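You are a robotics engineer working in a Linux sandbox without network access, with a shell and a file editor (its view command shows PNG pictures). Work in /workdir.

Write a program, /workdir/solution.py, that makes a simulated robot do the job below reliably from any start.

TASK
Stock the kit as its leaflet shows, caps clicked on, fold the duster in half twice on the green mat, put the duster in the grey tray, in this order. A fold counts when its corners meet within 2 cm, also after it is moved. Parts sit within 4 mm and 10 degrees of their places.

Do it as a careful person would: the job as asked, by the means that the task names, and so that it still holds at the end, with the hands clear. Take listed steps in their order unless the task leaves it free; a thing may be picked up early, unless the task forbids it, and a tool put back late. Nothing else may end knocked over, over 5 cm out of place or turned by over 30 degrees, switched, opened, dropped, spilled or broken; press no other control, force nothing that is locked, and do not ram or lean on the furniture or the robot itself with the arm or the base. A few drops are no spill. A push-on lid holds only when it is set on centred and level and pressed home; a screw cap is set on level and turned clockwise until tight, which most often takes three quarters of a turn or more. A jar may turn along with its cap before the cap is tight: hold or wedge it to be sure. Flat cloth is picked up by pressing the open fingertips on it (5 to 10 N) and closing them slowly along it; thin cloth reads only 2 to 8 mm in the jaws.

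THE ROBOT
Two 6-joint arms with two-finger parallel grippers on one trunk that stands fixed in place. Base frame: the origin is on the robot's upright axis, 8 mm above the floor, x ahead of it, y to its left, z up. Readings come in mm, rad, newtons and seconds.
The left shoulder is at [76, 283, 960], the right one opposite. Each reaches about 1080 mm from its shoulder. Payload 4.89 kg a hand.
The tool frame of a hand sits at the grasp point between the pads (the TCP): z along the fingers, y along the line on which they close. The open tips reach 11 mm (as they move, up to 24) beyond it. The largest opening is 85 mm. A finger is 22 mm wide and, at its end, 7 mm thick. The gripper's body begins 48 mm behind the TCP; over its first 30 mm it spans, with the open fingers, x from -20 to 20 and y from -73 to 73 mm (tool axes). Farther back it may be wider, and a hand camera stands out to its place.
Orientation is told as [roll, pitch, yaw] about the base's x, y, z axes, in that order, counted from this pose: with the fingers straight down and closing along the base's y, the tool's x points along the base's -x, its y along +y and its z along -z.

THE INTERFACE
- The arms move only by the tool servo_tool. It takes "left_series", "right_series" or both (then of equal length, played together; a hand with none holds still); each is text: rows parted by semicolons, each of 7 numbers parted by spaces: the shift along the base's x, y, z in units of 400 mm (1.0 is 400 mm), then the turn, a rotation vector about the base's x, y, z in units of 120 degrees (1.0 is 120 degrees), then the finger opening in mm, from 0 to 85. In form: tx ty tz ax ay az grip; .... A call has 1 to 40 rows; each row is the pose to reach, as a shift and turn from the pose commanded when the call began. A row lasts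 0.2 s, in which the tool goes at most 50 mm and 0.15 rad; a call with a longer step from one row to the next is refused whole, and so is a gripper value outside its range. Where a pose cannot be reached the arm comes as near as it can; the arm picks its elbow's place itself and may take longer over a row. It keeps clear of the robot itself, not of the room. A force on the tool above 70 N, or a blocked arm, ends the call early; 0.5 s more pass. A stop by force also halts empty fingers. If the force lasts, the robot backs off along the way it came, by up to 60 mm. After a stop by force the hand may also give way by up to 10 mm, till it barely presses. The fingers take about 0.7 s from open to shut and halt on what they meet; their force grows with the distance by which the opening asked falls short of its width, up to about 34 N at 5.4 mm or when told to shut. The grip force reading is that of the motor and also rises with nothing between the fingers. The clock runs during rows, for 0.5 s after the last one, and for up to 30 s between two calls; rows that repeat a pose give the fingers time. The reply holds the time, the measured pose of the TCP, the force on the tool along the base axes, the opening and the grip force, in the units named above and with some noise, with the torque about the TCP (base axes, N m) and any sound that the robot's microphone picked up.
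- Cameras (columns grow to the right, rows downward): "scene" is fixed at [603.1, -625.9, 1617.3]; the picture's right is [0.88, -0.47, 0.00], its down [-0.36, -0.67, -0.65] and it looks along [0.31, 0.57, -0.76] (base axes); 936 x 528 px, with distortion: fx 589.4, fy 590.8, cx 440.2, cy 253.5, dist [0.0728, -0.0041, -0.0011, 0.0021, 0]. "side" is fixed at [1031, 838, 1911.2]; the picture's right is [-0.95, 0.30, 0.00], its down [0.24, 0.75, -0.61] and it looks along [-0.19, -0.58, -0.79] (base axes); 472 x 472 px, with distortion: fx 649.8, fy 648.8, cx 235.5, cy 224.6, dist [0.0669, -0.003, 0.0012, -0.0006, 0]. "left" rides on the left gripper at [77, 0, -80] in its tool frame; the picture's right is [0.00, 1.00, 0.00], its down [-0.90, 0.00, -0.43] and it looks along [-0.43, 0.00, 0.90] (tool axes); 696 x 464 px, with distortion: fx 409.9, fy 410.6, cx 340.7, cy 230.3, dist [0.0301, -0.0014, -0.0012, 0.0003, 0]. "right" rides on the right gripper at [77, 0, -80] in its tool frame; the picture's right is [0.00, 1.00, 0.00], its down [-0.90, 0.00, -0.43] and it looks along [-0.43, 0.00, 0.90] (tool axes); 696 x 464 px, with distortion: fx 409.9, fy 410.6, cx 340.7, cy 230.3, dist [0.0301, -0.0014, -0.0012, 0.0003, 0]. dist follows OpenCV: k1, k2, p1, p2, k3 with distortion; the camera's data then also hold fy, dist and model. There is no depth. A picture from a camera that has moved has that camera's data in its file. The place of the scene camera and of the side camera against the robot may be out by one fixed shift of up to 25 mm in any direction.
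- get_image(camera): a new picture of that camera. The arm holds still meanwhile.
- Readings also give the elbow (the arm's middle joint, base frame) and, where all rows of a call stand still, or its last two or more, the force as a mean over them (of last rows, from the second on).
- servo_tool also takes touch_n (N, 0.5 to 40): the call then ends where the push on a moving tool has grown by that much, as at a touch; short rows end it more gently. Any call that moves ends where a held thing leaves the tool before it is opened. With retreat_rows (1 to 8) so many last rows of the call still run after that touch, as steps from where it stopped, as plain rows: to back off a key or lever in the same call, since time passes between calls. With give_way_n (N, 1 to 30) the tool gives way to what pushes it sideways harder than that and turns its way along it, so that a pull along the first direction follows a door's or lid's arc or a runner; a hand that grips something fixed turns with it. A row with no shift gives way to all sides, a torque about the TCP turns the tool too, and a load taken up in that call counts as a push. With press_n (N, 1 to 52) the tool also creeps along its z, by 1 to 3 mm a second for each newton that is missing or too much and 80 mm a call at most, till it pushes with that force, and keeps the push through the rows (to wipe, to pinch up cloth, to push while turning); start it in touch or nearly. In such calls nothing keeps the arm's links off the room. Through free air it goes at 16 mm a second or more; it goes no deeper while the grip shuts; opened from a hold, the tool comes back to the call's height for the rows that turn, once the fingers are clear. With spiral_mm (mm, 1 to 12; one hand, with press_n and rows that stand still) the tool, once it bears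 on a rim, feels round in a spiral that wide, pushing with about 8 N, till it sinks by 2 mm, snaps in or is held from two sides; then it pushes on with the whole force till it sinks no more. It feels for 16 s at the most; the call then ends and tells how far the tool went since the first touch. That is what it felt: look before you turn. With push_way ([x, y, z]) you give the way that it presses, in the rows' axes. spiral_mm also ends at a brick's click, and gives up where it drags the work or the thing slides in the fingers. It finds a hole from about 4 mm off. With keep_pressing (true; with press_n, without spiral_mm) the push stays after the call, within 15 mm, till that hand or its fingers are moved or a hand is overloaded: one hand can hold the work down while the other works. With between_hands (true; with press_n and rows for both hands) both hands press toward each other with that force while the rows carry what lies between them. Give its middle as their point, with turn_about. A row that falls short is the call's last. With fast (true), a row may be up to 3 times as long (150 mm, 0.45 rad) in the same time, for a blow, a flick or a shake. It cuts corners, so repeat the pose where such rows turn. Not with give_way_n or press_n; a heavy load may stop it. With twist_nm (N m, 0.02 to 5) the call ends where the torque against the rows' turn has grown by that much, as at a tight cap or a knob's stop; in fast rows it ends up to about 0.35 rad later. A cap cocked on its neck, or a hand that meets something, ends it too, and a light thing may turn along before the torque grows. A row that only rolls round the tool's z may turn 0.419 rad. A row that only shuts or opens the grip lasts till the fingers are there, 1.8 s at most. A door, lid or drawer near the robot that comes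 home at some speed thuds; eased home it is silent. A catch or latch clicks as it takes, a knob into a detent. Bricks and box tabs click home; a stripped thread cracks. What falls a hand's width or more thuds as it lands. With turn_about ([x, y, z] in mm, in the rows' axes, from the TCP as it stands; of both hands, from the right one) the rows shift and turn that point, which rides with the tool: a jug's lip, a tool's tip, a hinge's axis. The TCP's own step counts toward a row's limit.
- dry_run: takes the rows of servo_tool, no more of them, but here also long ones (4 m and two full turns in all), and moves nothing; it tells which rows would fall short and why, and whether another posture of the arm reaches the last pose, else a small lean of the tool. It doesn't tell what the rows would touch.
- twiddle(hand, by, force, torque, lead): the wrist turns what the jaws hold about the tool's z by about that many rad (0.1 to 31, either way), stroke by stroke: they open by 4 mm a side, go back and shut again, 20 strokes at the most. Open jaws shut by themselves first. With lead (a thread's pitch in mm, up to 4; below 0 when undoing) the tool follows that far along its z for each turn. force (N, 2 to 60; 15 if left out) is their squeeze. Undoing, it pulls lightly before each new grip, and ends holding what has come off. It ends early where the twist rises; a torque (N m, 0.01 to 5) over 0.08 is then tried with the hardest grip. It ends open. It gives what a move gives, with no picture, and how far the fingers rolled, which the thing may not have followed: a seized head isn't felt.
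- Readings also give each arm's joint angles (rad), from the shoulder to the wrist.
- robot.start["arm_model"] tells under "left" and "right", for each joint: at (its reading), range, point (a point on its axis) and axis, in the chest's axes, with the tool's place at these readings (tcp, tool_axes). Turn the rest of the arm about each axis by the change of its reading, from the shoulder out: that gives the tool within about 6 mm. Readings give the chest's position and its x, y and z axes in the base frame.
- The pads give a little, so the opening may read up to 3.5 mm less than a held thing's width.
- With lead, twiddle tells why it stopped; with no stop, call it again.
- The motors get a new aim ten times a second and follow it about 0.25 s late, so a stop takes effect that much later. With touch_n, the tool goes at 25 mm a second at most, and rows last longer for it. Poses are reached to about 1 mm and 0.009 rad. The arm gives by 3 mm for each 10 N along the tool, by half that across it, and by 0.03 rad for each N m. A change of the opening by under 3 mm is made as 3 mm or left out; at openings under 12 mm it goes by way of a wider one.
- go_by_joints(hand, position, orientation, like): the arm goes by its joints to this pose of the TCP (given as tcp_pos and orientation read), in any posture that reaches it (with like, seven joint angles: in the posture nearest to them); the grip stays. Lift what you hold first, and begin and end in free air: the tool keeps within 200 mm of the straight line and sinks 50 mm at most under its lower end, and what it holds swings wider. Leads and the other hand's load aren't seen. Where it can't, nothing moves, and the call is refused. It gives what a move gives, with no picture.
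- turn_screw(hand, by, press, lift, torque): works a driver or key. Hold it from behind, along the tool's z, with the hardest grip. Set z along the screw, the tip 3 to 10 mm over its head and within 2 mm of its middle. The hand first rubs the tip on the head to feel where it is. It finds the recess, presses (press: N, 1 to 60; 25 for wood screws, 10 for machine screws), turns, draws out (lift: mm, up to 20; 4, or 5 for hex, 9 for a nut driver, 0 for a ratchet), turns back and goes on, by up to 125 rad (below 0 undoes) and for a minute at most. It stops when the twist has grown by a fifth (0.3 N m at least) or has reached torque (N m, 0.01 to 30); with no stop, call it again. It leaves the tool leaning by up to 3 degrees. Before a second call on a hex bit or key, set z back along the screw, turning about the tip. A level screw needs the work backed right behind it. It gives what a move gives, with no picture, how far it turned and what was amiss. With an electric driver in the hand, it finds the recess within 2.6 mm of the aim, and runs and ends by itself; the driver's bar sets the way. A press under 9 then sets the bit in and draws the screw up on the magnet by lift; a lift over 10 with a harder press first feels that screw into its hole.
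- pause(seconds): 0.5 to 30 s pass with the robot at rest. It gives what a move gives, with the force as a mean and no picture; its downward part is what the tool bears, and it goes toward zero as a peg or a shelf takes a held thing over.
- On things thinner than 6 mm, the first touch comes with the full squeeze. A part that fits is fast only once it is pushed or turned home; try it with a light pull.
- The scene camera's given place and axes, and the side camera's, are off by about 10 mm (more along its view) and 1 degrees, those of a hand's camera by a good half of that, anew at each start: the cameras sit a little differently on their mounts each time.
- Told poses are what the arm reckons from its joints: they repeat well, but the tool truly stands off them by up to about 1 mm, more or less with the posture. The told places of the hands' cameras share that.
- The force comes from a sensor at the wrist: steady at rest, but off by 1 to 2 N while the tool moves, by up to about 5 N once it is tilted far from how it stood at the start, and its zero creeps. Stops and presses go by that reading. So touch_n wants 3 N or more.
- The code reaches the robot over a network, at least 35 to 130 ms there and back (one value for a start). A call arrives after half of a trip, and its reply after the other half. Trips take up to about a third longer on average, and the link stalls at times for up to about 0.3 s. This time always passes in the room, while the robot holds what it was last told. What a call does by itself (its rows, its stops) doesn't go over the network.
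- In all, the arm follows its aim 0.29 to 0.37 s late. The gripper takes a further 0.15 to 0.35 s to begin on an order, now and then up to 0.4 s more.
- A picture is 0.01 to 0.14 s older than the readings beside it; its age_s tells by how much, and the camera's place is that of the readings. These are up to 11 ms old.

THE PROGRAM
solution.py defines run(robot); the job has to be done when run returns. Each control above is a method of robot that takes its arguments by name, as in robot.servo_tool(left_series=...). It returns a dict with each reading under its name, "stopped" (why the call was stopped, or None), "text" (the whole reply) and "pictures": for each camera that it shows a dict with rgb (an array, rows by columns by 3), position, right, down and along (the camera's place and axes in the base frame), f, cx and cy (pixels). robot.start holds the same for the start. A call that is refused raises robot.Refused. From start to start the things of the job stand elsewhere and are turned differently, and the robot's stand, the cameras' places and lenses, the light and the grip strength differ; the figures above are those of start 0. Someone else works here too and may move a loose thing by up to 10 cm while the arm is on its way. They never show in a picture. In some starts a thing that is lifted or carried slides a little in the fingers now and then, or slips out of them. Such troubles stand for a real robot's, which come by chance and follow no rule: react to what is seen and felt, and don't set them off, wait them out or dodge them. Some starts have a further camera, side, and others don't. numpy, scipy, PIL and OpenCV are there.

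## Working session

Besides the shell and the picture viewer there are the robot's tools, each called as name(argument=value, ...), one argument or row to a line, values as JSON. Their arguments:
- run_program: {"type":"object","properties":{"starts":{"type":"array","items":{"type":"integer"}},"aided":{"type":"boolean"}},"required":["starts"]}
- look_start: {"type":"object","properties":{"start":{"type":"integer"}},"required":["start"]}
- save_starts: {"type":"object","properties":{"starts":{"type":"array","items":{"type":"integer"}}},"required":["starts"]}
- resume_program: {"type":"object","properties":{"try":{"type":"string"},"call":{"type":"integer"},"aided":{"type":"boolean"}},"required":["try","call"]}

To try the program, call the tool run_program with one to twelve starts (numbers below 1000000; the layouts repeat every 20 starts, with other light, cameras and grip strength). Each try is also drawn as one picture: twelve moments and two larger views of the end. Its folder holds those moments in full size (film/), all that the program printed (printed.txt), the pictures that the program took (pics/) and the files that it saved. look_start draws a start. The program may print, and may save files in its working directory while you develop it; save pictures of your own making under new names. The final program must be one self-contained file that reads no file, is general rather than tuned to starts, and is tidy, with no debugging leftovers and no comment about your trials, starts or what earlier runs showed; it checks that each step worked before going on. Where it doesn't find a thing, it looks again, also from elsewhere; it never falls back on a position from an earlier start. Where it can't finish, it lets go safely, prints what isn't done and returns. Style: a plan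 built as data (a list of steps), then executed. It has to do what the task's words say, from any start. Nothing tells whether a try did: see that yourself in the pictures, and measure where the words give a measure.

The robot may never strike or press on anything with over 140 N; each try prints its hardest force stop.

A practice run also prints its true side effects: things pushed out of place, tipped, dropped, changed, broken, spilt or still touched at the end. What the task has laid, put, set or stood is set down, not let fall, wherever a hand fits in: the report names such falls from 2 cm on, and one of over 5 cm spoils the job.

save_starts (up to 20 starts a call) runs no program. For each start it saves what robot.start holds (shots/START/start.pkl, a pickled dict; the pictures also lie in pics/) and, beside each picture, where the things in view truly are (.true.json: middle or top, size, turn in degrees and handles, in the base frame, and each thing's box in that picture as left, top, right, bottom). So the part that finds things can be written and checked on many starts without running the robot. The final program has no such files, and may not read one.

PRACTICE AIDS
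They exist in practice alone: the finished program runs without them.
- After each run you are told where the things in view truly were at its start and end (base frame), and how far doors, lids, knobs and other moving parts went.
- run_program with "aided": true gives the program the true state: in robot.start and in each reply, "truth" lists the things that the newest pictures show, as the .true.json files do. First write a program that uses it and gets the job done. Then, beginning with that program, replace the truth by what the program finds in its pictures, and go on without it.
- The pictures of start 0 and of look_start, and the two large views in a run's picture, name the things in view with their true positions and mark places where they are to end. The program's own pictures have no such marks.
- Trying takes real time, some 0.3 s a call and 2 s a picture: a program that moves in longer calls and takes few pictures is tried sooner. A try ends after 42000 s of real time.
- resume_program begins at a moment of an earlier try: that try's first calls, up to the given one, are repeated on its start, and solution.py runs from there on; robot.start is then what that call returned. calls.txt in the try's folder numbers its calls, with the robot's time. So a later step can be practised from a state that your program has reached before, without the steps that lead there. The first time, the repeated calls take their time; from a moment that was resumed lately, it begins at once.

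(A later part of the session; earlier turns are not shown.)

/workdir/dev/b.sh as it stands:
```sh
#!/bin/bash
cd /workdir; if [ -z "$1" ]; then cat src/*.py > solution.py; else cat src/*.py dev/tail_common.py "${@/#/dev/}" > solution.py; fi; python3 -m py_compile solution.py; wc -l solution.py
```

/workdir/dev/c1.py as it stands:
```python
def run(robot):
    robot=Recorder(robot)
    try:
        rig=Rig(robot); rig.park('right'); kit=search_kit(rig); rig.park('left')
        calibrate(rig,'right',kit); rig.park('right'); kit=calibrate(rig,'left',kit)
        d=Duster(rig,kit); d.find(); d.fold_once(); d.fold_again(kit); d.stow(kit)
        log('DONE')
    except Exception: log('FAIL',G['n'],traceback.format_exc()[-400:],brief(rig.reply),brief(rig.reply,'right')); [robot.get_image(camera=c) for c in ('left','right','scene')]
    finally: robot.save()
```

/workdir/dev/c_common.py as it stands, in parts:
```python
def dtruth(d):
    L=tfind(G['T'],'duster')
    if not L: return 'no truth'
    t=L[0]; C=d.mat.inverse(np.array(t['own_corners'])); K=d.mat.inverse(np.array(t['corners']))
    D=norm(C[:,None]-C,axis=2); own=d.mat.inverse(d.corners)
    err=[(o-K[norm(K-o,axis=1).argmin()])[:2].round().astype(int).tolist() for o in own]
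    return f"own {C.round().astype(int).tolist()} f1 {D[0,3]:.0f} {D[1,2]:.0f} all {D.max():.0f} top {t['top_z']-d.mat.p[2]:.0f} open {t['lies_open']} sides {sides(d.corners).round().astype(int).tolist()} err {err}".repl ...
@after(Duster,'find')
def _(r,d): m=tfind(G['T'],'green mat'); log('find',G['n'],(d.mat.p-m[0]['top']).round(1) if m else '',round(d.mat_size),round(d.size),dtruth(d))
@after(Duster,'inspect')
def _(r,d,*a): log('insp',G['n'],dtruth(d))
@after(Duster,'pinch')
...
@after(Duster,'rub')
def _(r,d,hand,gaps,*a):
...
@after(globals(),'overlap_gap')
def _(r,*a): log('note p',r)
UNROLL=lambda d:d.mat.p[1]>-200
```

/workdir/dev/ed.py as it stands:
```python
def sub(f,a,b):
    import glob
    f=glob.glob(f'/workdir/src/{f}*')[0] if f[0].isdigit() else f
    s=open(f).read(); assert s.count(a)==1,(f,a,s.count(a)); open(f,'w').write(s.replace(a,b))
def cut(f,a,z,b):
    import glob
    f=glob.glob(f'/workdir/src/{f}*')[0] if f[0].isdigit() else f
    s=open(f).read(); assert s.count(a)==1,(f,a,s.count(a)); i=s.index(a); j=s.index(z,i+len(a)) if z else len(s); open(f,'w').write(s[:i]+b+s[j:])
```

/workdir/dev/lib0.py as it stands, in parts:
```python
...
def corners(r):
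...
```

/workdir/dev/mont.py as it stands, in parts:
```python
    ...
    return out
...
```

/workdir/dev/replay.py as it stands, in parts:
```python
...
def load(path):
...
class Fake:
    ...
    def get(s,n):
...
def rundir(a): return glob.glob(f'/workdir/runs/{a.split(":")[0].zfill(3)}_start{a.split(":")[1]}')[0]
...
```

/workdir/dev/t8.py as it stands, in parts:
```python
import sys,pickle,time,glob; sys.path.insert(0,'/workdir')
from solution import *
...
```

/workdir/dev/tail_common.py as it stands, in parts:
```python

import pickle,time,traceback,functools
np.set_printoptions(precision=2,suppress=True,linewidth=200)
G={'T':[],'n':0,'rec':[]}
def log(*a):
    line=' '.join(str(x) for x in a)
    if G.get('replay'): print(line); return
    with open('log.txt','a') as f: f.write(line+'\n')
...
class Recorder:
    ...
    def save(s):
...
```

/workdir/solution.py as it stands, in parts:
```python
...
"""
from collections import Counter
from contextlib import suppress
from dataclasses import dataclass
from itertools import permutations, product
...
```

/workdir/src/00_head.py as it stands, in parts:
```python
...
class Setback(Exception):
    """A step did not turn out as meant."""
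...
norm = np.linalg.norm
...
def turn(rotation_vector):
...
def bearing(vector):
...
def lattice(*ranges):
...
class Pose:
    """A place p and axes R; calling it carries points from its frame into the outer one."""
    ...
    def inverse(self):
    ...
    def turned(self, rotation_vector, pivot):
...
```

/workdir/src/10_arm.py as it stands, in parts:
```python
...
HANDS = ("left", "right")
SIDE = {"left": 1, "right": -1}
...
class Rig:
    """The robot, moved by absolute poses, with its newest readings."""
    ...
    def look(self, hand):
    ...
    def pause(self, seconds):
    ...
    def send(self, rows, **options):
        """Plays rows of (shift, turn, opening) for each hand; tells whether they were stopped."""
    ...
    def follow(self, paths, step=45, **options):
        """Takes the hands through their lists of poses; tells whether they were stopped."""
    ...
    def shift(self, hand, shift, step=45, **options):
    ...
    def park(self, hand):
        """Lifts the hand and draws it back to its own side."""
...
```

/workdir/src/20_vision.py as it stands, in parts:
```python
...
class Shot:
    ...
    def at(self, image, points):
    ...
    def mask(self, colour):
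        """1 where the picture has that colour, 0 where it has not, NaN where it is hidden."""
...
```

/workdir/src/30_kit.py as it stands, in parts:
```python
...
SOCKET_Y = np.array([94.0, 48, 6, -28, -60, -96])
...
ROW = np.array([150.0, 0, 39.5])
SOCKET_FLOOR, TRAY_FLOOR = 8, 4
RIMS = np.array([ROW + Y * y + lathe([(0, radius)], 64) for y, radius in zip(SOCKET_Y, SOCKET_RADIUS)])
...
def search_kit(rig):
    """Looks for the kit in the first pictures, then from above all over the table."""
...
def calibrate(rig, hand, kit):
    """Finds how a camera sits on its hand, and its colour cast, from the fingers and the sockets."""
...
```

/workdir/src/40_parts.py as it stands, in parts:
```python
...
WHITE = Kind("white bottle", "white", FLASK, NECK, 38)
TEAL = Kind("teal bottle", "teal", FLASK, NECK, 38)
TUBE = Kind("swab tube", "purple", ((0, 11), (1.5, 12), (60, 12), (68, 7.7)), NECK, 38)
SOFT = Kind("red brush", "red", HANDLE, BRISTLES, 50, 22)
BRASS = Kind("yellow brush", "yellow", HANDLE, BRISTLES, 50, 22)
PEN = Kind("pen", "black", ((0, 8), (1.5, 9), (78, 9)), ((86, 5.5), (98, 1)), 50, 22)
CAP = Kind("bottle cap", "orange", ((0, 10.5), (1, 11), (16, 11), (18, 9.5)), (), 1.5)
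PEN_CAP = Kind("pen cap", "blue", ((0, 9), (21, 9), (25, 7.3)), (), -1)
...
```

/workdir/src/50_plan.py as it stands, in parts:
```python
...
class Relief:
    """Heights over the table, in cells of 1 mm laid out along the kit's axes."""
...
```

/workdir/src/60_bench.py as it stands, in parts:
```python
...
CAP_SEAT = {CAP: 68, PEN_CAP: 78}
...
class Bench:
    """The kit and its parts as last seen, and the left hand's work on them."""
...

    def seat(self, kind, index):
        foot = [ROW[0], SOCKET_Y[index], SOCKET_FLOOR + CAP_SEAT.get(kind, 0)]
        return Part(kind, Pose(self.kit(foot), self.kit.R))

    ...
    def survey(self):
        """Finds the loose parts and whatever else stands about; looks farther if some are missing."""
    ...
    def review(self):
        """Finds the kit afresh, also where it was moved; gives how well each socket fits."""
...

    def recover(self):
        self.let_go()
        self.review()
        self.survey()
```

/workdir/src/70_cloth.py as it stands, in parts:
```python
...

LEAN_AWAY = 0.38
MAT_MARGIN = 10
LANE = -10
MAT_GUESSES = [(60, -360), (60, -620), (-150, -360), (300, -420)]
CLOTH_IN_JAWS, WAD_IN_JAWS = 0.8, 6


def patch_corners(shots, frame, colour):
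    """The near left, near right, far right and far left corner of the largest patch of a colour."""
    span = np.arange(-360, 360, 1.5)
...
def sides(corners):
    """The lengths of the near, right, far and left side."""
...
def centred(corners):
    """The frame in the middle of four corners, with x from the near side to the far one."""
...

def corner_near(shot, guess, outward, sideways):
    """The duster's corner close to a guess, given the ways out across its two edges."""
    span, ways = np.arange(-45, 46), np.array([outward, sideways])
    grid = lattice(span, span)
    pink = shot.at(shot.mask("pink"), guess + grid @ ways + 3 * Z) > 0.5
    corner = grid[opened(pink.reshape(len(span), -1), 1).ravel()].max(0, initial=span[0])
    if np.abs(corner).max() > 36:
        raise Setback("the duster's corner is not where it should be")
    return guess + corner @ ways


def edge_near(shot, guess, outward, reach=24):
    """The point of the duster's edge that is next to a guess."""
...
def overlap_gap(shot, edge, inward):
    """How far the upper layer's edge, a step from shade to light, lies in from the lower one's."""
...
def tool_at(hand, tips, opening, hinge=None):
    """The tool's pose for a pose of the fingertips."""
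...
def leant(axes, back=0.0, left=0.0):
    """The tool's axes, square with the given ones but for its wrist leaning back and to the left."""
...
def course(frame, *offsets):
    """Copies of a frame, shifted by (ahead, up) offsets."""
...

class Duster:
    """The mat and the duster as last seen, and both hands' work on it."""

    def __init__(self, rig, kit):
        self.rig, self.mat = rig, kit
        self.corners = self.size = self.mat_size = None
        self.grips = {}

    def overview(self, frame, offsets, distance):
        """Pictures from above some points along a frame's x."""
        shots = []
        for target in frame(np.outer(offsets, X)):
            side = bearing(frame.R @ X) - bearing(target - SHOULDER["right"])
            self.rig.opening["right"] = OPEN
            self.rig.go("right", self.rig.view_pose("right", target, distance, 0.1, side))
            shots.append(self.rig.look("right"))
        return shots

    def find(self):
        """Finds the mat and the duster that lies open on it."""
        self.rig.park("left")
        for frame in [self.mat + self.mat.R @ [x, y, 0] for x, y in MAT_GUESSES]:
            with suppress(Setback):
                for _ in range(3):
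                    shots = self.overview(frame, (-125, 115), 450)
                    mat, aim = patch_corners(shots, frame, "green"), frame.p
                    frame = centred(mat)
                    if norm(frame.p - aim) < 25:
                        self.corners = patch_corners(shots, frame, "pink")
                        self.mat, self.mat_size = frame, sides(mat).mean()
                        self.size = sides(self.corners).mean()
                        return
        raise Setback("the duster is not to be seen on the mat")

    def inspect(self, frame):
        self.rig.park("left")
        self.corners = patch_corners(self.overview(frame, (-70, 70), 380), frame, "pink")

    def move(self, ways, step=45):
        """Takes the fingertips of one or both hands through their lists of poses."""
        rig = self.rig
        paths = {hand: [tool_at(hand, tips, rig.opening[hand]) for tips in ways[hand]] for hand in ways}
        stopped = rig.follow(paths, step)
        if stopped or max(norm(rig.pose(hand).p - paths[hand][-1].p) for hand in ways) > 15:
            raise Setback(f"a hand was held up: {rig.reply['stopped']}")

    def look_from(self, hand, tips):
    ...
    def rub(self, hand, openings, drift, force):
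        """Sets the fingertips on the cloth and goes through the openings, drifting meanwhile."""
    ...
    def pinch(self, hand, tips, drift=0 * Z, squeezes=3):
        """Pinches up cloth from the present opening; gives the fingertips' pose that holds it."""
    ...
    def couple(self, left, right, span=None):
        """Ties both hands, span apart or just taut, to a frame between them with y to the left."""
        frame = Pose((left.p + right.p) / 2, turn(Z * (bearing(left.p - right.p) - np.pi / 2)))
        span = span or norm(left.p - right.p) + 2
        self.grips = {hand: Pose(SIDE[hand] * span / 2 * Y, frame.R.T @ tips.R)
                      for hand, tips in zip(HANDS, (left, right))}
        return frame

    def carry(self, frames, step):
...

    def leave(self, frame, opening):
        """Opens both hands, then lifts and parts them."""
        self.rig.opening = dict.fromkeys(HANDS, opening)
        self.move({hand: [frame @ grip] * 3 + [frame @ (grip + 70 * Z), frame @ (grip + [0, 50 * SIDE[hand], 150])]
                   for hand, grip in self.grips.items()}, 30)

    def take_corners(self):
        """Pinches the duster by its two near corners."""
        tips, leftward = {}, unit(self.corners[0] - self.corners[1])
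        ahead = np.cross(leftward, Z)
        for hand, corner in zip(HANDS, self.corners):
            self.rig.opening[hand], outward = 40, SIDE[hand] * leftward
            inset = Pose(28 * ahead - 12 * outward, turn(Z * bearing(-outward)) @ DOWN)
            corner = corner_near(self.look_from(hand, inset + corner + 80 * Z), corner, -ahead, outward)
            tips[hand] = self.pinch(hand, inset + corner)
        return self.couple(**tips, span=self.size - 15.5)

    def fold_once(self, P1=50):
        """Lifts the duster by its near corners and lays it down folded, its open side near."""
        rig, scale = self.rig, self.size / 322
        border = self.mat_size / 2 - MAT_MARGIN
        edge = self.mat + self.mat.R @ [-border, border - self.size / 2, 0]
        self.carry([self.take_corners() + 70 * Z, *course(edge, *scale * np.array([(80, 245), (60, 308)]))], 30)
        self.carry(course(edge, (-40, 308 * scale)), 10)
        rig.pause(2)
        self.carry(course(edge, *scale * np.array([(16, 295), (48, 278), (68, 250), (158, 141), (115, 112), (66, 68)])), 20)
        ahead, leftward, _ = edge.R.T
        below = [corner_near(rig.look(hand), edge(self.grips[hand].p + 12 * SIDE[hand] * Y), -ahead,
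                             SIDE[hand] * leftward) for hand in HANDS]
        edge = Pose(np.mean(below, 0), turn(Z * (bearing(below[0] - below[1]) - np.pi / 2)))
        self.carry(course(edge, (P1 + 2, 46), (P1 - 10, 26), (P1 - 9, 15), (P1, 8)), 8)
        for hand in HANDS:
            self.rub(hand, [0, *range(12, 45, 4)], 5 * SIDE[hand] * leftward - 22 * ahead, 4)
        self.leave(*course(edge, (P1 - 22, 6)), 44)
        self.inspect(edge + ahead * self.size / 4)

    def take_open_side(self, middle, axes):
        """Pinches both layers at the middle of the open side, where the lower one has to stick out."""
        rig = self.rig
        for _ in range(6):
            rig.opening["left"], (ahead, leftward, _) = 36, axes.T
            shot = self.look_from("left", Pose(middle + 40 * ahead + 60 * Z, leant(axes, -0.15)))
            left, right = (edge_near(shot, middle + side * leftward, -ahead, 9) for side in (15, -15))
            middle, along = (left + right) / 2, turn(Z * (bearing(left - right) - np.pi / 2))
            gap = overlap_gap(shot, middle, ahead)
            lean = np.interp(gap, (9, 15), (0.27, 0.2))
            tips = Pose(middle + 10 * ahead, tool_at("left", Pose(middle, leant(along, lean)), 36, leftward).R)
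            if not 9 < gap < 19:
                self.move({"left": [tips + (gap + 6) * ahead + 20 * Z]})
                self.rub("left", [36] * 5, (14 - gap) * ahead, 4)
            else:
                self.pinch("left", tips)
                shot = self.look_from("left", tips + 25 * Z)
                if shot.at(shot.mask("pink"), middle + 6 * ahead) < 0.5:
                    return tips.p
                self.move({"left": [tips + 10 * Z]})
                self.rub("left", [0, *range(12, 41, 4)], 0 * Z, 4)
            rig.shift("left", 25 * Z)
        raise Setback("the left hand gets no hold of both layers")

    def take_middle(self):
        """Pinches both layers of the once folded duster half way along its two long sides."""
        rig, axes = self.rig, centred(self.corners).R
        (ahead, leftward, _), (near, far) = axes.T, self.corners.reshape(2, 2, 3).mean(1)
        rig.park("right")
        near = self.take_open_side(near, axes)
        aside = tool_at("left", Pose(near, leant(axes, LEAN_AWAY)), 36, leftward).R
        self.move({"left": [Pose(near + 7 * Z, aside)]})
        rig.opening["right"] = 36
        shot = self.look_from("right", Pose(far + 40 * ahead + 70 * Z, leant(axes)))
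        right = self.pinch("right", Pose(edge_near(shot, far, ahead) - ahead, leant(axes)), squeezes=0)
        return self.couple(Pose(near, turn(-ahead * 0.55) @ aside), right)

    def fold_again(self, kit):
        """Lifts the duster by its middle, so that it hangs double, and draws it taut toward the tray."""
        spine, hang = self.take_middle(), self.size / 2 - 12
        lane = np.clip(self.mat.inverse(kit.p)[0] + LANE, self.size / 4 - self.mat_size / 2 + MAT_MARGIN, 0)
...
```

View /tmp/m.png

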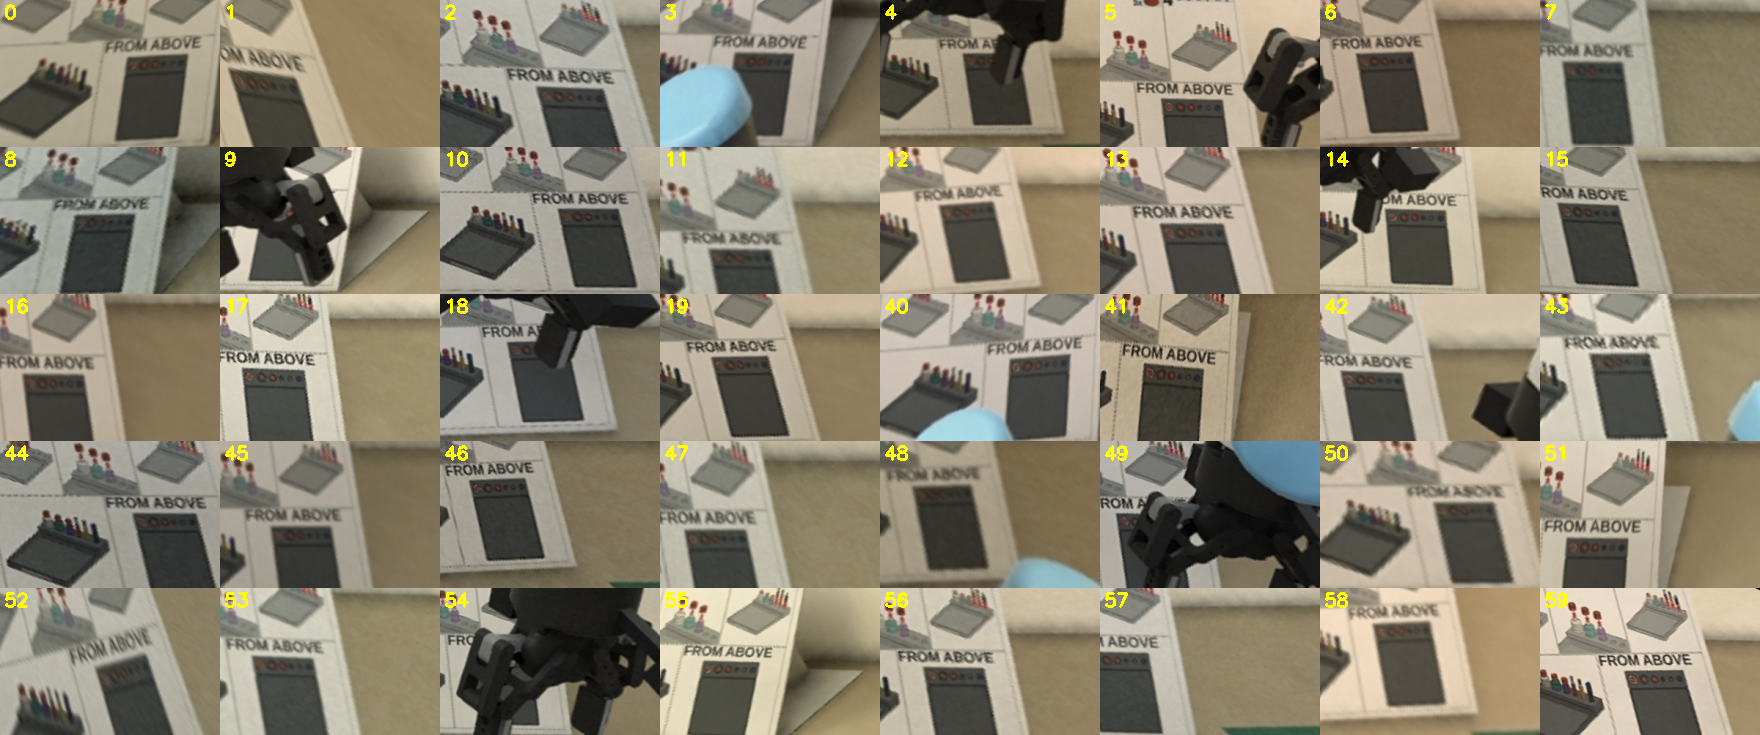

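```bash
cd /workdir/dev && cp -r ../src /tmp/src_ctx6 && python3 - <<'E'
from ed import *
cut('70','class Duster:','    def overview','''class Duster:
    """The mat and the duster as last seen, and both hands' work on it."""

    def __init__(self, rig, bench):
        self.rig, self.bench = rig, bench
        self.mat = self.mat_size = self.corners = self.size = None
        self.grips = {}

''')
cut('70','    def find(self):','    def move(','''    def find(self):
        """Finds the mat, beside the kit or farther off, and the duster that lies open on it."""
        self.rig.park("left")
        for frame in [self.bench.kit + self.bench.kit.R @ [x, y, 0] for x, y in MAT_SEARCH]:
            with suppress(Setback):
                for _ in range(3):
                    shots = self.overview(frame, (-125, 115), 450)
                    mat, aim = patch_corners(shots, frame, "green"), frame.p
                    frame = centred(mat)
                    if norm(frame.p - aim) < 25:
                        self.corners = patch_corners(shots, frame, "pink")
                        self.mat, self.mat_size = frame, sides(mat).mean()
                        self.size = sides(self.corners).mean()
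                        return
        raise Setback("the duster is not to be seen on the mat")

    def inspect(self, frame, spread=70, distance=380):
        self.rig.park("left")
        self.corners = patch_corners(self.overview(frame, (-spread, spread), distance), frame, "pink")

    def expect(self, shares, state):
        """Makes sure that the duster's sides, from the near one on, are those shares of its size."""
        if np.abs(sides(self.corners)[:len(shares)] - self.size * np.array(shares)).max() > SIDE_PLAY:
            raise Setback(f"the duster does not lie {state}")

''')
sub('70','MAT_GUESSES = ','SIDE_PLAY = 35\nMAT_SEARCH = ')
sub('70','LEAN_AWAY = 0.38\n','LEAN_AWAY, ROLL_AWAY = 0.38, 0.55\n')
cut('70','    def leave(self','    def take_corners','''    def leave(self, frame, opening):
        """Opens both hands, then lifts and parts them."""
        self.rig.opening = dict.fromkeys(HANDS, opening)
        way = [(0, 0)] * 3 + [(0, 70), (50, 150)]
        self.move({hand: [frame @ (grip + [0, SIDE[hand] * apart, up]) for apart, up in way]
                   for hand, grip in self.grips.items()}, 30)

''')
cut('70','    def fold_once','    def take_open_side','''    def fold_once(self):
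        """Lifts the duster by its near corners and lays it down folded, its open side near."""
        self.expect([1], "spread out")
        scale, border = self.size / 322, self.mat_size / 2 - MAT_MARGIN
        edge = self.mat + self.mat.R @ [-border, border - self.size / 2, 0]
        self.carry([self.take_corners() + 70 * Z, *course(edge, *scale * HOIST)], 30)
        self.carry(course(edge, scale * HOIST[-1] - [100, 0]), 10)
        self.rig.pause(2)
        self.carry(course(edge, *scale * DRAPE), 20)
        ahead, leftward, _ = edge.R.T
        left, right = (corner_near(self.rig.look(hand), edge(self.grips[hand].p + 12 * SIDE[hand] * Y),
                                   -ahead, SIDE[hand] * leftward) for hand in HANDS)
        edge = between(left, right)
        self.carry(course(edge, (52, 46), (40, 26), (41, 15), (50, 8)), 8)
        for hand in HANDS:
            self.rub(hand, [0, *[6] * 5, *range(12, 41, 4)], 5 * SIDE[hand] * leftward - 20 * ahead, 4)
        self.leave(*course(edge, (30, 6)), 40)
        self.inspect(edge + ahead * self.size / 4)
        self.expect([1, 0.5] * 2, "folded in half")

''')
sub('70','def corner_near','''def between(left, right):
    """The frame half way between two points, with y toward the left one."""
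    return Pose((left + right) / 2, turn(Z * (bearing(left - right) - np.pi / 2)))


def corner_near''')
sub('70','frame = Pose((left.p + right.p) / 2, turn(Z * (bearing(left.p - right.p) - np.pi / 2)))','frame = between(left.p, right.p)')
sub('70','CLOTH_IN_JAWS, WAD_IN_JAWS = 0.8, 6\n','''CLOTH_IN_JAWS, WAD_IN_JAWS = 0.8, 6
# The corners' way for the first fold, as (ahead, up) from where its open side is to lie.
HOIST = np.array([(80, 245), (60, 308)])
DRAPE = np.array([(16, 295), (48, 278), (68, 250), (158, 141), (115, 112), (66, 68)])
''')
cut('70','    def take_open_side',None,'''    def take_open_side(self, middle, axes):
        """Pinches both layers at the middle of the open side, where the lower one has to stick out."""
        rig, (ahead, leftward, _) = self.rig, axes.T
        for _ in range(6):
            rig.opening["left"] = 36
            shot = self.look_from("left", Pose(middle + 40 * ahead + 60 * Z, leant(axes, -0.15)))
            edge = between(*(edge_near(shot, middle + side * leftward, -ahead, 9) for side in (15, -15)))
            middle, gap = edge.p, overlap_gap(shot, edge.p, ahead)
            tips = Pose(middle + 10 * ahead, leant(edge.R, np.interp(gap, (9, 15), (0.27, 0.2))))
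            tips = Pose(tips.p, tool_at("left", tips, 36, leftward).R)
            if not 9 < gap < 19:
                self.move({"left": [tips + (gap + 6) * ahead + 20 * Z]})
                self.rub("left", [36] * 5, (14 - gap) * ahead, 4)
            else:
                shot = self.look_from("left", self.pinch("left", tips) + 32 * Z)
                if np.all(shot.at(shot.mask("pink"), edge(lattice([5], [-18, 0, 18], [0]))) < 0.5):
                    return tips.p
                self.move({"left": [tips + 10 * Z]})
                self.rub("left", [0, *range(12, 41, 4)], 0 * Z, 4)
            rig.shift("left", 25 * Z)
        raise Setback("the left hand gets no hold of both layers")

    def take_middle(self):
        """Pinches both layers of the once folded duster half way along its two long sides."""
        rig, axes = self.rig, centred(self.corners).R
        (ahead, leftward, _), (near, far) = axes.T, self.corners.reshape(2, 2, 3).mean(1)
        rig.park("right")
        near = self.take_open_side(near, axes)
        aside = tool_at("left", Pose(near, leant(axes, LEAN_AWAY)), 36, leftward).R
        self.move({"left": [Pose(near + 7 * Z, aside)]})
        rig.opening["right"] = 36
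        shot = self.look_from("right", Pose(far + 40 * ahead + 70 * Z, leant(axes)))
        right = self.pinch("right", Pose(edge_near(shot, far, ahead) - ahead, leant(axes)), squeezes=0)
        return self.couple(Pose(near, turn(-ahead * ROLL_AWAY) @ aside), right)

    def fold_again(self):
        """Lifts the duster by its middle, so that it hangs double, and draws it taut toward the tray."""
        self.expect([1, 0.5] * 2, "folded in half")
        spine, hang, border = self.take_middle(), self.size / 2 - 12, self.mat_size / 2 - MAT_MARGIN
        lane = np.clip(self.mat.inverse(self.bench.kit.p)[0] + LANE, self.size / 4 - border, 0)
        end = self.mat @ Pose(np.array([lane, border - 25, 0]), turn(Z * np.pi / 2))
        start = end + end.R @ X * -(hang + 75)
        self.carry([spine + Z * 50, spine + Z * (hang + 20), start + Z * (hang + 20)], 12)
        self.rig.pause(1)
        slope = hang * np.array([(0, 1.1), (0.2, 1), (0.42, 0.83), (0.8, 0.42), (1.03, 0.2)])
        self.carry([*course(start, *slope), *course(end, (-20, 24), (0, 12))], 10)
        self.grips["left"] = self.grips["left"].turned(-Y * ROLL_AWAY, 0 * Z)
        self.carry(course(end, (0, 12)), 10)
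        self.leave(*course(end, (6, 15)), 26)
        self.inspect(Pose(end(X * -self.size / 5), self.mat.R))
        self.expect([0.5] * 4, "folded twice")

    def take_spine(self):
        """Sweeps the spine of the twice folded duster up into both hands."""
        tips, axes = {}, centred(self.corners).R
        ahead, leftward, _ = axes.T
        inset = Pose(-7 * leftward, leant(axes, 0, 0.3))
        for hand, corner, depth, lean in (("left", self.corners[0], 16, (LEAN_AWAY, 0.35)),
                                          ("right", self.corners[3], 22, (0, -0.1))):
            self.rig.opening[hand], outward = 28, -SIDE[hand] * ahead
            shot = self.look_from(hand, inset + corner + 25 * ahead + 80 * Z)
            corner = corner_near(shot, corner, leftward, outward)
            edge = edge_near(shot, corner - depth * outward, leftward)
            tips[hand] = Pose(self.pinch(hand, inset + edge, -14 * leftward).p, leant(axes, *lean))
            self.move({hand: [tips[hand] + 8 * Z]})
        return self.couple(**tips)

    def stow(self):
        """Draws the folded duster by its spine over the tray's rim and lays it down inside."""
        self.expect([0.5] * 4, "folded twice")
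        if not self.lies_within(self.mat, self.mat_size):
            raise Setback("the duster does not lie on the mat")
        self.rig.park("right")
        self.bench.review()
        self.rig.park("left")
        lane = self.bench.kit @ Pose(np.array([LANE, 0, TRAY_FLOOR]), turn(Z * np.pi / 2))
        self.carry([*course(self.take_spine(), (15, 25)),
                    *course(lane, (-130, 55), (-50, 55), (25, 30), (52, 14))], 12)
        self.leave(*course(lane, (60, 17)), 30)
        self.inspect(self.bench.kit)
        self.expect([0.5] * 4, "folded twice")
        if not self.lies_within(self.bench.kit, TRAY_SIZE):
            raise Setback("the duster does not lie in the tray")

    def lies_within(self, frame, size):
        return np.abs(frame.inverse(self.corners)).max() < size / 2 + MAT_MARGIN

    def let_go(self):
        """Lowers what the hands hold, opens them and draws them clear."""
        rig = self.rig
        poses = {hand: rig.pose(hand) for hand in HANDS if self.mat and not rig.opening[hand]}
        if poses:
            rig.follow({hand: [pose + Z * min(self.mat.p[2] + 45 - pose.p[2], 0)]
                        for hand, pose in poses.items()}, 12, touch_n=6)
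            rig.send(dict.fromkeys(poses, [(0 * Z, 0 * Z, 40)]))
        for hand in HANDS:
            rig.park(hand)

    def recover(self):
        if self.mat:
            self.inspect(self.mat, 120, 450)


''')
sub('30','SOCKET_FLOOR, TRAY_FLOOR = 8, 4','SOCKET_FLOOR, TRAY_FLOOR, TRAY_SIZE = 8, 4, 224')
cut('60','    def __init__(self, rig, kit):','    def seat(','''    def __init__(self, rig):
        self.rig = rig
        self.kit = self.clutter = self.held = self.taken_at = None
        self.loose, self.stacks = [], [[] for _ in SOCKET_Y]

    def locate(self):
        """Finds the kit and calibrates both hands' cameras on its empty sockets."""
        self.rig.park("right")
        kit = search_kit(self.rig)
        self.rig.park("left")
        calibrate(self.rig, "right", kit)
        self.rig.park("right")
        self.kit = calibrate(self.rig, "left", kit)
        self.clutter = Relief(self.kit)

''')
cut('60','    def recover(self):',None,'''    def recover(self):
        if self.kit:
            self.review()
            self.survey()


''')
open('../src/90_run.py','w').write('''# ---------------------------------------------------------------------------------- the plan

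# The parts in the leaflet's order, each with its socket, counted from the left.
LEAFLET = [(WHITE, 0), (TEAL, 1), (TUBE, 2), (CAP, 0), (CAP, 1), (CAP, 2),
           (SOFT, 3), (BRASS, 4), (PEN, 5), (PEN_CAP, 5)]
TRIES = 4


@dataclass(frozen=True)
class Step:
    """One thing to do. Its action checks its own outcome; its worker tidies up after a setback."""
    aim: str
    worker: Bench | Duster
    action: Callable
    arguments: tuple = ()


def build_plan(rig):
    bench = Bench(rig)
    duster = Duster(rig, bench)
    return [
        Step("find the kit", bench, bench.locate),
        *(Step(f"fit the {kind.name} at socket {index + 1}", bench,
               bench.cap if kind in CAP_SEAT else bench.stand, (kind, index)) for kind, index in LEAFLET),
        Step("find the duster", duster, duster.find),
        Step("fold the duster in half", duster, duster.fold_once),
        Step("fold the duster in half again", duster, duster.fold_again),
        Step("lay the duster in the tray", duster, duster.stow),
    ]


def execute(step, troubles):
    """Tries a step, letting go and looking afresh after each setback; tells whether it worked."""
    for attempt in range(TRIES):
        try:
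            if attempt:
                step.worker.recover()
            step.action(*step.arguments)
            return True
        except troubles as trouble:
            print(f"Setback in the step '{step.aim}': {trouble}")
            with suppress(*troubles):
                step.worker.let_go()
    return False


def run(robot):
    rig, troubles = Rig(robot), (Setback, robot.Refused)
    plan = build_plan(rig)
    while plan and execute(plan[0], troubles):
        plan.pop(0)
    for hand in HANDS:
        with suppress(*troubles):
            rig.park(hand)
    print(f"Not done: {'; '.join(step.aim for step in plan)}." if plan else "The job is done.")
''')
s=open('c_common.py').read().replace("UNROLL=lambda d:d.mat.p[1]>-200\n","")
open('c_common.py','w').write(s)
open('full.py','w').write('''
print=lambda *a:log('SETBACK' if 'Setb' in a[0] else 'note',G['n'],a[0].split("': ")[-1])
_run=run
def run(robot):
    robot=Recorder(robot)
    try: _run(robot); robot.get_image(camera='scene')
    except Exception: log('FAIL',G['n'],traceback.format_exc()[-600:])
    finally: robot.save()
''')
open('c1.py','w').write('LEAFLET=[]\n')
s=open('tail_common.py').read().replace("if G.get('replay'): print(line); return","if G.get('replay'): sys.stdout.write(line+'\\n'); return").replace("import pickle,time","import sys,pickle,time")
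open('tail_common.py','w').write(s)
E
./b.sh c_common.py full.py; python3 --version; cat replay.py | head -40
```

```text
1644 solution.py
Python 3.13.15
"""replay.py RUN [calls to dump fits at...]: replays a recorded run through solution.py (or the run's own with OWN=1)."""
import sys,os,pickle,glob,cv2,numpy as np,importlib.util
sys.path.insert(0,'/workdir/dev')
from mont import mont
def load(path):
    spec=importlib.util.spec_from_file_location('sol',path); S=importlib.util.module_from_spec(spec); sys.modules['sol']=S; spec.loader.exec_module(S); return S
class End(BaseException): pass
class Fake:
    class Refused(Exception): pass
    def __init__(s,d,last=10**9):
        s.d=d; s.rec=pickle.load(open(d+'/rec.pkl','rb')); s.n=0; s.ids=dict(zip([n for n,r in enumerate(s.rec) if r[2]['pictures']],sorted({int(os.path.basename(f).split('_')[0]) for f in glob.glob(d+'/pics/*.png')}))); s.start=s.get(0); s.last=last
    def get(s,n):
        r=dict(s.rec[n][2]); r['pictures']={c:{**p,'rgb':cv2.imread(f'{s.d}/pics/{s.ids[n]:03d}_{c}.png')[...,::-1].copy()} for c,p in r['pictures'].items()}; return r
    def __getattr__(s,name):
        def call(**kw):
            s.n+=1
            if s.n>=len(s.rec) or s.n>s.last or s.rec[s.n][0]!=name: raise End(s.n)
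            return s.get(s.n)
        return call
def overlay(S,model,images,n0,n1,scale=3):
    out={}
    for (rgb,mask),a,b in zip(images,model(n0),model(n1)):
        if id(rgb) not in out: out[id(rgb)]=[cv2.resize((np.clip(rgb,0,1)**.7*255).astype(np.uint8)[...,::-1],None,fx=scale,fy=scale,interpolation=cv2.INTER_CUBIC),[]]
        im,pts=out[id(rgb)]
        m=cv2.resize(np.nan_to_num(mask),None,fx=scale,fy=scale)>.5; near=np.zeros(m.shape,np.uint8); h=cv2.convexHull((b*scale+1).astype(np.int32)); cv2.fillConvexPoly(near,h,1); cv2.polylines(near,[h],True,1,30)
        im[(cv2.morphologyEx(m.astype(np.uint8),cv2.MORPH_GRADIENT,np.ones((2,2)))>0)&(near>0)]=(255,255,0)
        cv2.polylines(im,[h],True,(0,255,0),1)
        for p in S.match_outline(rgb,mask,b,2)[2]: cv2.circle(im,tuple((p*scale+1).round().astype(int)),2,(0,0,255),-1)
        pts.append(b*scale)
    res=[]
    for im,pts in out.values():
        p=np.clip(np.vstack(pts),0,im.shape[1::-1]); c=(p.min(0)+p.max(0))/2; r=max(np.ptp(p,axis=0).max()/2+40,120)
        res.append(cv2.getRectSubPix(im,(int(2*r),int(2*r)),tuple(map(float,c))))
    return res
def rundir(a): return glob.glob(f'/workdir/runs/{a.split(":")[0].zfill(3)}_start{a.split(":")[1]}')[0]
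if __name__=='__main__':
    ims=[]
    for job in sys.argv[1:]:
        d=rundir(job); at=[int(x) for x in job.split(':')[2].split(',')] if job.count(':')>1 else []
        ids=sorted(Fake(d).ids); at=[max(i for i in ids if i<=a) for a in at]
```

```bash
cd /workdir/dev && python3 - <<'E'
from ed import *
sub('00','from collections import Counter\n','from collections import Counter\nfrom collections.abc import Callable\n')
E
./b.sh c_common.py full.py; python3 -c "
from replay import *
S=load('/workdir/solution.py')
f=Fake(rundir('043:5')); S.G['replay']=True
try: S.run(f)
except End as e: print('end',e)
"
```

```text
1645 solution.py
cal right [542.75 397.24 733.49] [ 5.78 -3.62 -0.13  4.76  9.47 -2.13] [1.02 1.04 1.11] [ 0.75  0.24 -0.51] -0.4
cal left [541.59 396.58 733.6 ] [-0.35  6.3  -4.12  7.7  -0.54 -3.17] [1.03 1.08 1.19] [-0.41 -0.42 -0.4 ] -0.4
SETBACK 25 the left hand was held up: None
end 27
```

run_program(
  starts=[102,113,107,119,18,10],
  aided=true,
)

```text
start 102: the program ran to its end; ended at 713 s after 419 calls; force stops 0; side effects: none; picture: runs/044_start102/film.png
truly, at the start (base frame, mm): contact cleaner bottle middle [813.0, 485.0, 783.0], turned -166.0 degrees; screen cleaner bottle middle [927.0, 416.0, 783.0], turned 39.0 degrees; swab tube middle [887.0, 474.0, 783.0], turned 114.0 degrees; soft brush middle [786.0, 331.0, 801.0], turned -92.0 degrees; brass brush middle [846.0, 329.0, 801.0], turned -92.0 degrees; contact pen middle [906.0, 327.0, 798.0], turned -92.0 degrees; bottle cap middle [672.0, 409.0, 752.0], turned -81.0 degrees; bottle cap middle [752.0, 422.0, 752.0], turned -167.0 degrees; bottle cap middle [617.0, 511.0, 752.0], turned 50.0 degrees; pen cap middle [598.0, 316.0, 752.0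], turned -172.0 degrees; duster middle [728.0, -177.0, 745.0], its own corners [[548.0, -30.0, 745.0], [573.0, -356.0, 744.0], [906.0, -318.0, 744.0], [881.0, -18.0, 744.0]], 96% lying open; green mat top [728.0, -202.0, 743.0], turned -94.0 degrees; grey tray top [687.0, 162.0, 747.0], turned -94.0 degrees; small microphone middle [624.0, 582.0, 758.0], turned -97.0 degrees; small microphone middle [736.0, 574.0, 758.0], turned -92.0 degrees; spare battery pack middle [616.0, 702.0, 786.0], turned -94.0 degrees
truly, at the end (base frame, mm): contact cleaner bottle middle [842.0, 246.0, 791.0], turned 158.0 degrees; screen cleaner bottle middle [840.0, 200.0, 791.0], turned -39.0 degrees; swab tube middle [837.0, 158.0, 791.0], turned 13.0 degrees; soft brush middle [834.0, 124.0, 803.0], turned -177.0 degrees; brass brush middle [833.0, 91.0, 803.0], turned -159.0 degrees; contact pen middle [830.0, 56.0, 800.0], turned -170.0 degrees; bottle cap middle [842.0, 246.0, 828.0], turned -142.0 degrees; bottle cap middle [837.0, 158.0, 828.0], turned -59.0 degrees; bottle cap middle [840.0, 200.0, 828.0], turned -36.0 degrees; pen cap middle [830.0, 56.0, 841.0], turned -118.0 degrees; duster middle [692.0, 155.0, 752.0], its own corners [[629.0, 71.0, 748.0], [613.0, 71.0, 752.0], [623.0, 58.0, 752.0], [632.0, 67.0, 750.0]], 27% lying open; green mat top [728.0, -202.0, 743.0], turned -94.0 degrees; grey tray top [687.0, 162.0, 747.0], turned -94.0 degrees; small microphone middle [624.0, 582.0, 758.0], turned -97.0 degrees; spare battery pack middle [616.0, 702.0, 786.0], turned -94.0 degrees; spare battery pack middle [668.0, 699.0, 786.0], turned -94.0 degrees

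start 113: the program ran to its end; ended at 661 s after 386 calls; force stops 0; side effects: none; picture: runs/044_start113/film.png
truly, at the start (base frame, mm): contact cleaner bottle middle [743.0, 351.0, 774.0], turned 115.0 degrees; screen cleaner bottle middle [592.0, 304.0, 774.0], turned -23.0 degrees; swab tube middle [883.0, 256.0, 774.0], turned -154.0 degrees; soft brush middle [730.0, 189.0, 792.0], turned -97.0 degrees; brass brush middle [790.0, 182.0, 792.0], turned -97.0 degrees; contact pen middle [849.0, 174.0, 789.0], turned -97.0 degrees; bottle cap middle [699.0, 265.0, 743.0], turned 20.0 degrees; bottle cap middle [566.0, 374.0, 743.0], turned 105.0 degrees; bottle cap middle [575.0, 222.0, 743.0], turned -23.0 degrees; pen cap middle [801.0, 246.0, 743.0], turned -173.0 degrees; duster middle [630.0, -329.0, 737.0], its own corners [[462.0, -168.0, 736.0], [461.0, -495.0, 736.0], [796.0, -483.0, 736.0], [795.0, -182.0, 736.0]], 97% lying open; green mat top [631.0, -329.0, 735.0], turned -100.0 degrees; grey tray top [631.0, 37.0, 738.0], turned -100.0 degrees; small microphone middle [617.0, 462.0, 749.0], turned -103.0 degrees; small microphone middle [727.0, 442.0, 749.0], turned -98.0 degrees; brush holder middle [790.0, 182.0, 748.0], turned -97.0 degrees
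truly, at the end (base frame, mm): contact cleaner bottle middle [795.0, 104.0, 782.0], turned 77.0 degrees; screen cleaner bottle middle [787.0, 57.0, 782.0], turned -100.0 degrees; swab tube middle [779.0, 16.0, 782.0], turned 110.0 degrees; soft brush middle [773.0, -18.0, 794.0], turned -175.0 degrees; brass brush middle [768.0, -49.0, 794.0], turned -163.0 degrees; contact pen middle [761.0, -85.0, 791.0], turned 157.0 degrees; bottle cap middle [795.0, 104.0, 819.0], turned -29.0 degrees; bottle cap middle [779.0, 16.0, 819.0], turned 15.0 degrees; bottle cap middle [787.0, 57.0, 819.0], turned -83.0 degrees; pen cap middle [761.0, -85.0, 833.0], turned -131.0 degrees; duster middle [625.0, 30.0, 742.0], its own corners [[538.0, -36.0, 739.0], [538.0, -41.0, 744.0], [538.0, -44.0, 743.0], [537.0, -41.0, 741.0]], 26% lying open; green mat top [631.0, -329.0, 735.0], turned -100.0 degrees; grey tray top [631.0, 37.0, 738.0], turned -100.0 degrees; spare battery pack middle [623.0, 582.0, 777.0], turned -100.0 degrees; spare battery pack middle [674.0, 573.0, 777.0], turned -100.0 degrees; small microphone middle [617.0, 462.0, 749.0], turned -103.0 degrees

start 107: the program ran to its end; ended at 717 s after 421 calls; force stops 0; side effects: none; picture: runs/044_start107/film.png
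truly, at the start (base frame, mm): contact cleaner bottle middle [684.0, 343.0, 777.0], turned -180.0 degrees; screen cleaner bottle middle [878.0, 428.0, 777.0], turned -48.0 degrees; swab tube middle [793.0, 368.0, 777.0], turned 138.0 degrees; soft brush middle [706.0, 282.0, 795.0], turned -99.0 degrees; brass brush middle [765.0, 272.0, 795.0], turned -99.0 degrees; contact pen middle [824.0, 263.0, 792.0], turned -99.0 degrees; bottle cap middle [630.0, 353.0, 746.0], turned 55.0 degrees; bottle cap middle [723.0, 391.0, 746.0], turned -125.0 degrees; bottle cap middle [550.0, 418.0, 746.0], turned -56.0 degrees; pen cap middle [858.0, 322.0, 746.0], turned -59.0 degrees; duster middle [606.0, -241.0, 739.0], its own corners [[437.0, -81.0, 739.0], [438.0, -408.0, 738.0], [773.0, -395.0, 738.0], [770.0, -93.0, 738.0]], 97% lying open; green mat top [604.0, -227.0, 737.0], turned -99.0 degrees; grey tray top [598.0, 138.0, 741.0], turned -99.0 degrees; small microphone middle [577.0, 563.0, 752.0], turned -102.0 degrees; small microphone middle [687.0, 545.0, 752.0], turned -97.0 degrees; cleaning kit middle [630.0, 133.0, 757.0], turned -99.0 degrees
truly, at the end (base frame, mm): contact cleaner bottle middle [761.0, 207.0, 785.0], turned 161.0 degrees; screen cleaner bottle middle [754.0, 161.0, 785.0], turned -143.0 degrees; swab tube middle [747.0, 119.0, 785.0], turned 38.0 degrees; soft brush middle [741.0, 86.0, 797.0], turned 175.0 degrees; brass brush middle [736.0, 55.0, 797.0], turned -175.0 degrees; contact pen middle [731.0, 19.0, 794.0], turned 173.0 degrees; bottle cap middle [761.0, 207.0, 822.0], turned 85.0 degrees; bottle cap middle [754.0, 161.0, 822.0], turned 133.0 degrees; bottle cap middle [747.0, 119.0, 822.0], turned -146.0 degrees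; pen cap middle [731.0, 19.0, 835.0], turned -119.0 degrees; duster middle [586.0, 139.0, 745.0], its own corners [[503.0, 69.0, 742.0], [491.0, 88.0, 747.0], [497.0, 69.0, 745.0], [496.0, 71.0, 743.0]], 26% lying open; green mat top [604.0, -227.0, 737.0], turned -99.0 degrees; grey tray top [598.0, 138.0, 741.0], turned -99.0 degrees; small microphone middle [577.0, 563.0, 752.0], turned -102.0 degrees; spare battery pack middle [581.0, 683.0, 780.0], turned -99.0 degrees; spare battery pack middle [633.0, 675.0, 780.0], turned -99.0 degrees

start 119: the program ran to its end; ended at 737 s after 440 calls; force stops 0; side effects: none; picture: runs/044_start119/film.png
truly, at the start (base frame, mm): contact cleaner bottle middle [438.0, 512.0, 779.0], turned 43.0 degrees; screen cleaner bottle middle [536.0, 595.0, 779.0], turned -32.0 degrees; swab tube middle [542.0, 537.0, 779.0], turned 141.0 degrees; soft brush middle [614.0, 462.0, 797.0], turned -91.0 degrees; brass brush middle [674.0, 461.0, 797.0], turned -91.0 degrees; contact pen middle [734.0, 460.0, 794.0], turned -91.0 degrees; bottle cap middle [779.0, 569.0, 748.0], turned -127.0 degrees; bottle cap middle [710.0, 597.0, 748.0], turned -176.0 degrees; bottle cap middle [461.0, 447.0, 748.0], turned 112.0 degrees; pen cap middle [446.0, 622.0, 748.0], turned 98.0 degrees; duster middle [670.0, -63.0, 741.0], its own corners [[466.0, 49.0, 741.0], [550.0, -268.0, 740.0], [871.0, -169.0, 740.0], [791.0, 122.0, 740.0]], 97% lying open; green mat top [670.0, -72.0, 739.0], turned -84.0 degrees; grey tray top [569.0, 279.0, 743.0], turned -84.0 degrees; small microphone middle [437.0, 683.0, 753.0], turned -87.0 degrees; small microphone middle [549.0, 695.0, 753.0], turned -82.0 degrees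; cleaning kit middle [601.0, 283.0, 759.0], turned -84.0 degrees
truly, at the end (base frame, mm): contact cleaner bottle middle [708.0, 387.0, 787.0], turned 75.0 degrees; screen cleaner bottle middle [713.0, 343.0, 787.0], turned -146.0 degrees; swab tube middle [718.0, 301.0, 787.0], turned 31.0 degrees; soft brush middle [721.0, 266.0, 799.0], turned -175.0 degrees; brass brush middle [724.0, 235.0, 799.0], turned -169.0 degrees; contact pen middle [728.0, 198.0, 796.0], turned -171.0 degrees; bottle cap middle [713.0, 343.0, 824.0], turned 162.0 degrees; bottle cap middle [708.0, 387.0, 824.0], turned -146.0 degrees; bottle cap middle [718.0, 301.0, 824.0], turned 29.0 degrees; pen cap middle [728.0, 198.0, 837.0], turned -149.0 degrees; duster middle [551.0, 273.0, 748.0], its own corners [[493.0, 188.0, 743.0], [463.0, 203.0, 744.0], [478.0, 186.0, 745.0], [479.0, 188.0, 743.0]], 26% lying open; green mat top [670.0, -72.0, 739.0], turned -84.0 degrees; grey tray top [569.0, 279.0, 743.0], turned -84.0 degrees; small microphone middle [437.0, 683.0, 753.0], turned -87.0 degrees; small microphone middle [549.0, 695.0, 753.0], turned -82.0 degrees; spare battery pack middle [410.0, 801.0, 782.0], turned -84.0 degrees

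start 18: the program ran to its end; ended at 901 s after 543 calls; force stops 0; side effects: none; picture: runs/044_start18/film.png
truly, at the start (base frame, mm): contact cleaner bottle middle [480.0, 579.0, 784.0], turned 156.0 degrees; screen cleaner bottle middle [450.0, 515.0, 784.0], turned 2.0 degrees; swab tube middle [609.0, 621.0, 784.0], turned -115.0 degrees; soft brush middle [535.0, 520.0, 802.0], turned -93.0 degrees; brass brush middle [595.0, 517.0, 802.0], turned -93.0 degrees; contact pen middle [655.0, 514.0, 799.0], turned -93.0 degrees; bottle cap middle [356.0, 443.0, 753.0], turned 29.0 degrees; bottle cap middle [484.0, 643.0, 753.0], turned -59.0 degrees; bottle cap middle [719.0, 586.0, 753.0], turned 130.0 degrees; pen cap middle [746.0, 483.0, 753.0], turned 56.0 degrees; duster middle [649.0, -11.0, 746.0], its own corners [[436.0, 83.0, 746.0], [546.0, -225.0, 745.0], [858.0, -100.0, 745.0], [755.0, 183.0, 745.0]], 96% lying open; green mat top [645.0, -25.0, 744.0], turned -81.0 degrees; grey tray top [522.0, 319.0, 748.0], turned -81.0 degrees; brush holder middle [595.0, 517.0, 758.0], turned -93.0 degrees; small microphone middle [475.0, 732.0, 759.0], turned -79.0 degrees; small microphone middle [586.0, 751.0, 759.0], turned -77.0 degrees
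truly, at the end (base frame, mm): contact cleaner bottle middle [655.0, 436.0, 792.0], turned 174.0 degrees; screen cleaner bottle middle [662.0, 391.0, 792.0], turned 55.0 degrees; swab tube middle [669.0, 350.0, 792.0], turned 137.0 degrees; soft brush middle [674.0, 316.0, 804.0], turned 171.0 degrees; brass brush middle [680.0, 284.0, 804.0], turned -171.0 degrees; contact pen middle [686.0, 249.0, 801.0], turned -178.0 degrees; bottle cap middle [669.0, 350.0, 829.0], turned -37.0 degrees; bottle cap middle [655.0, 436.0, 829.0], turned -55.0 degrees; bottle cap middle [662.0, 391.0, 829.0], turned 179.0 degrees; pen cap middle [686.0, 249.0, 842.0], turned -109.0 degrees; duster middle [511.0, -10.0, 746.0], its own corners [[414.0, 146.0, 747.0], [460.0, -184.0, 746.0], [467.0, -183.0, 745.0], [412.0, 140.0, 745.0]], 50% lying open; green mat top [645.0, -25.0, 744.0], turned -81.0 degrees; grey tray top [522.0, 319.0, 748.0], turned -81.0 degrees; brush holder middle [595.0, 517.0, 758.0], turned -93.0 degrees; small microphone middle [475.0, 732.0, 759.0], turned -79.0 degrees; small microphone middle [365.0, 714.0, 759.0], turned -84.0 degrees

start 10: the program ran to its end; ended at 685 s after 392 calls; force stops 0; side effects: none; picture: runs/044_start10/film.png
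truly, at the start (base frame, mm): contact cleaner bottle middle [713.0, 219.0, 785.0], turned 66.0 degrees; screen cleaner bottle middle [917.0, 216.0, 785.0], turned -80.0 degrees; swab tube middle [872.0, 149.0, 785.0], turned -129.0 degrees; soft brush middle [765.0, 110.0, 803.0], turned -106.0 degrees; brass brush middle [823.0, 93.0, 803.0], turned -106.0 degrees; contact pen middle [880.0, 76.0, 800.0], turned -106.0 degrees; bottle cap middle [650.0, 214.0, 754.0], turned 172.0 degrees; bottle cap middle [638.0, 115.0, 754.0], turned -44.0 degrees; bottle cap middle [586.0, 118.0, 754.0], turned -67.0 degrees; pen cap middle [565.0, -3.0, 754.0], turned 73.0 degrees; duster middle [700.0, -451.0, 747.0], its own corners [[545.0, -277.0, 747.0], [518.0, -603.0, 746.0], [853.0, -618.0, 746.0], [876.0, -317.0, 746.0]], 96% lying open; green mat top [695.0, -442.0, 745.0], turned -102.0 degrees; grey tray top [708.0, -77.0, 749.0], turned -102.0 degrees; cleaning kit middle [739.0, -84.0, 765.0], turned -102.0 degrees; small microphone middle [708.0, 348.0, 760.0], turned -105.0 degrees; brush holder middle [823.0, 93.0, 759.0], turned -106.0 degrees
truly, at the end (base frame, mm): contact cleaner bottle middle [874.0, -17.0, 793.0], turned 48.0 degrees; screen cleaner bottle middle [864.0, -61.0, 793.0], turned -164.0 degrees; swab tube middle [855.0, -102.0, 793.0], turned -141.0 degrees; soft brush middle [849.0, -136.0, 805.0], turned -173.0 degrees; brass brush middle [842.0, -167.0, 805.0], turned -89.0 degrees; contact pen middle [834.0, -203.0, 802.0], turned -87.0 degrees; bottle cap middle [864.0, -61.0, 830.0], turned 106.0 degrees; bottle cap middle [874.0, -17.0, 830.0], turned -45.0 degrees; bottle cap middle [855.0, -102.0, 830.0], turned -133.0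 degrees; pen cap middle [834.0, -203.0, 843.0], turned 161.0 degrees; duster middle [706.0, -87.0, 754.0], its own corners [[623.0, -155.0, 750.0], [621.0, -155.0, 756.0], [625.0, -164.0, 753.0], [624.0, -163.0, 751.0]], 26% lying open; green mat top [695.0, -442.0, 745.0], turned -102.0 degrees; grey tray top [708.0, -77.0, 749.0], turned -102.0 degrees; spare battery pack middle [719.0, 468.0, 788.0], turned -102.0 degrees; spare battery pack middle [769.0, 457.0, 788.0], turned -102.0 degrees; small microphone middle [708.0, 348.0, 760.0], turned -105.0 degrees
```

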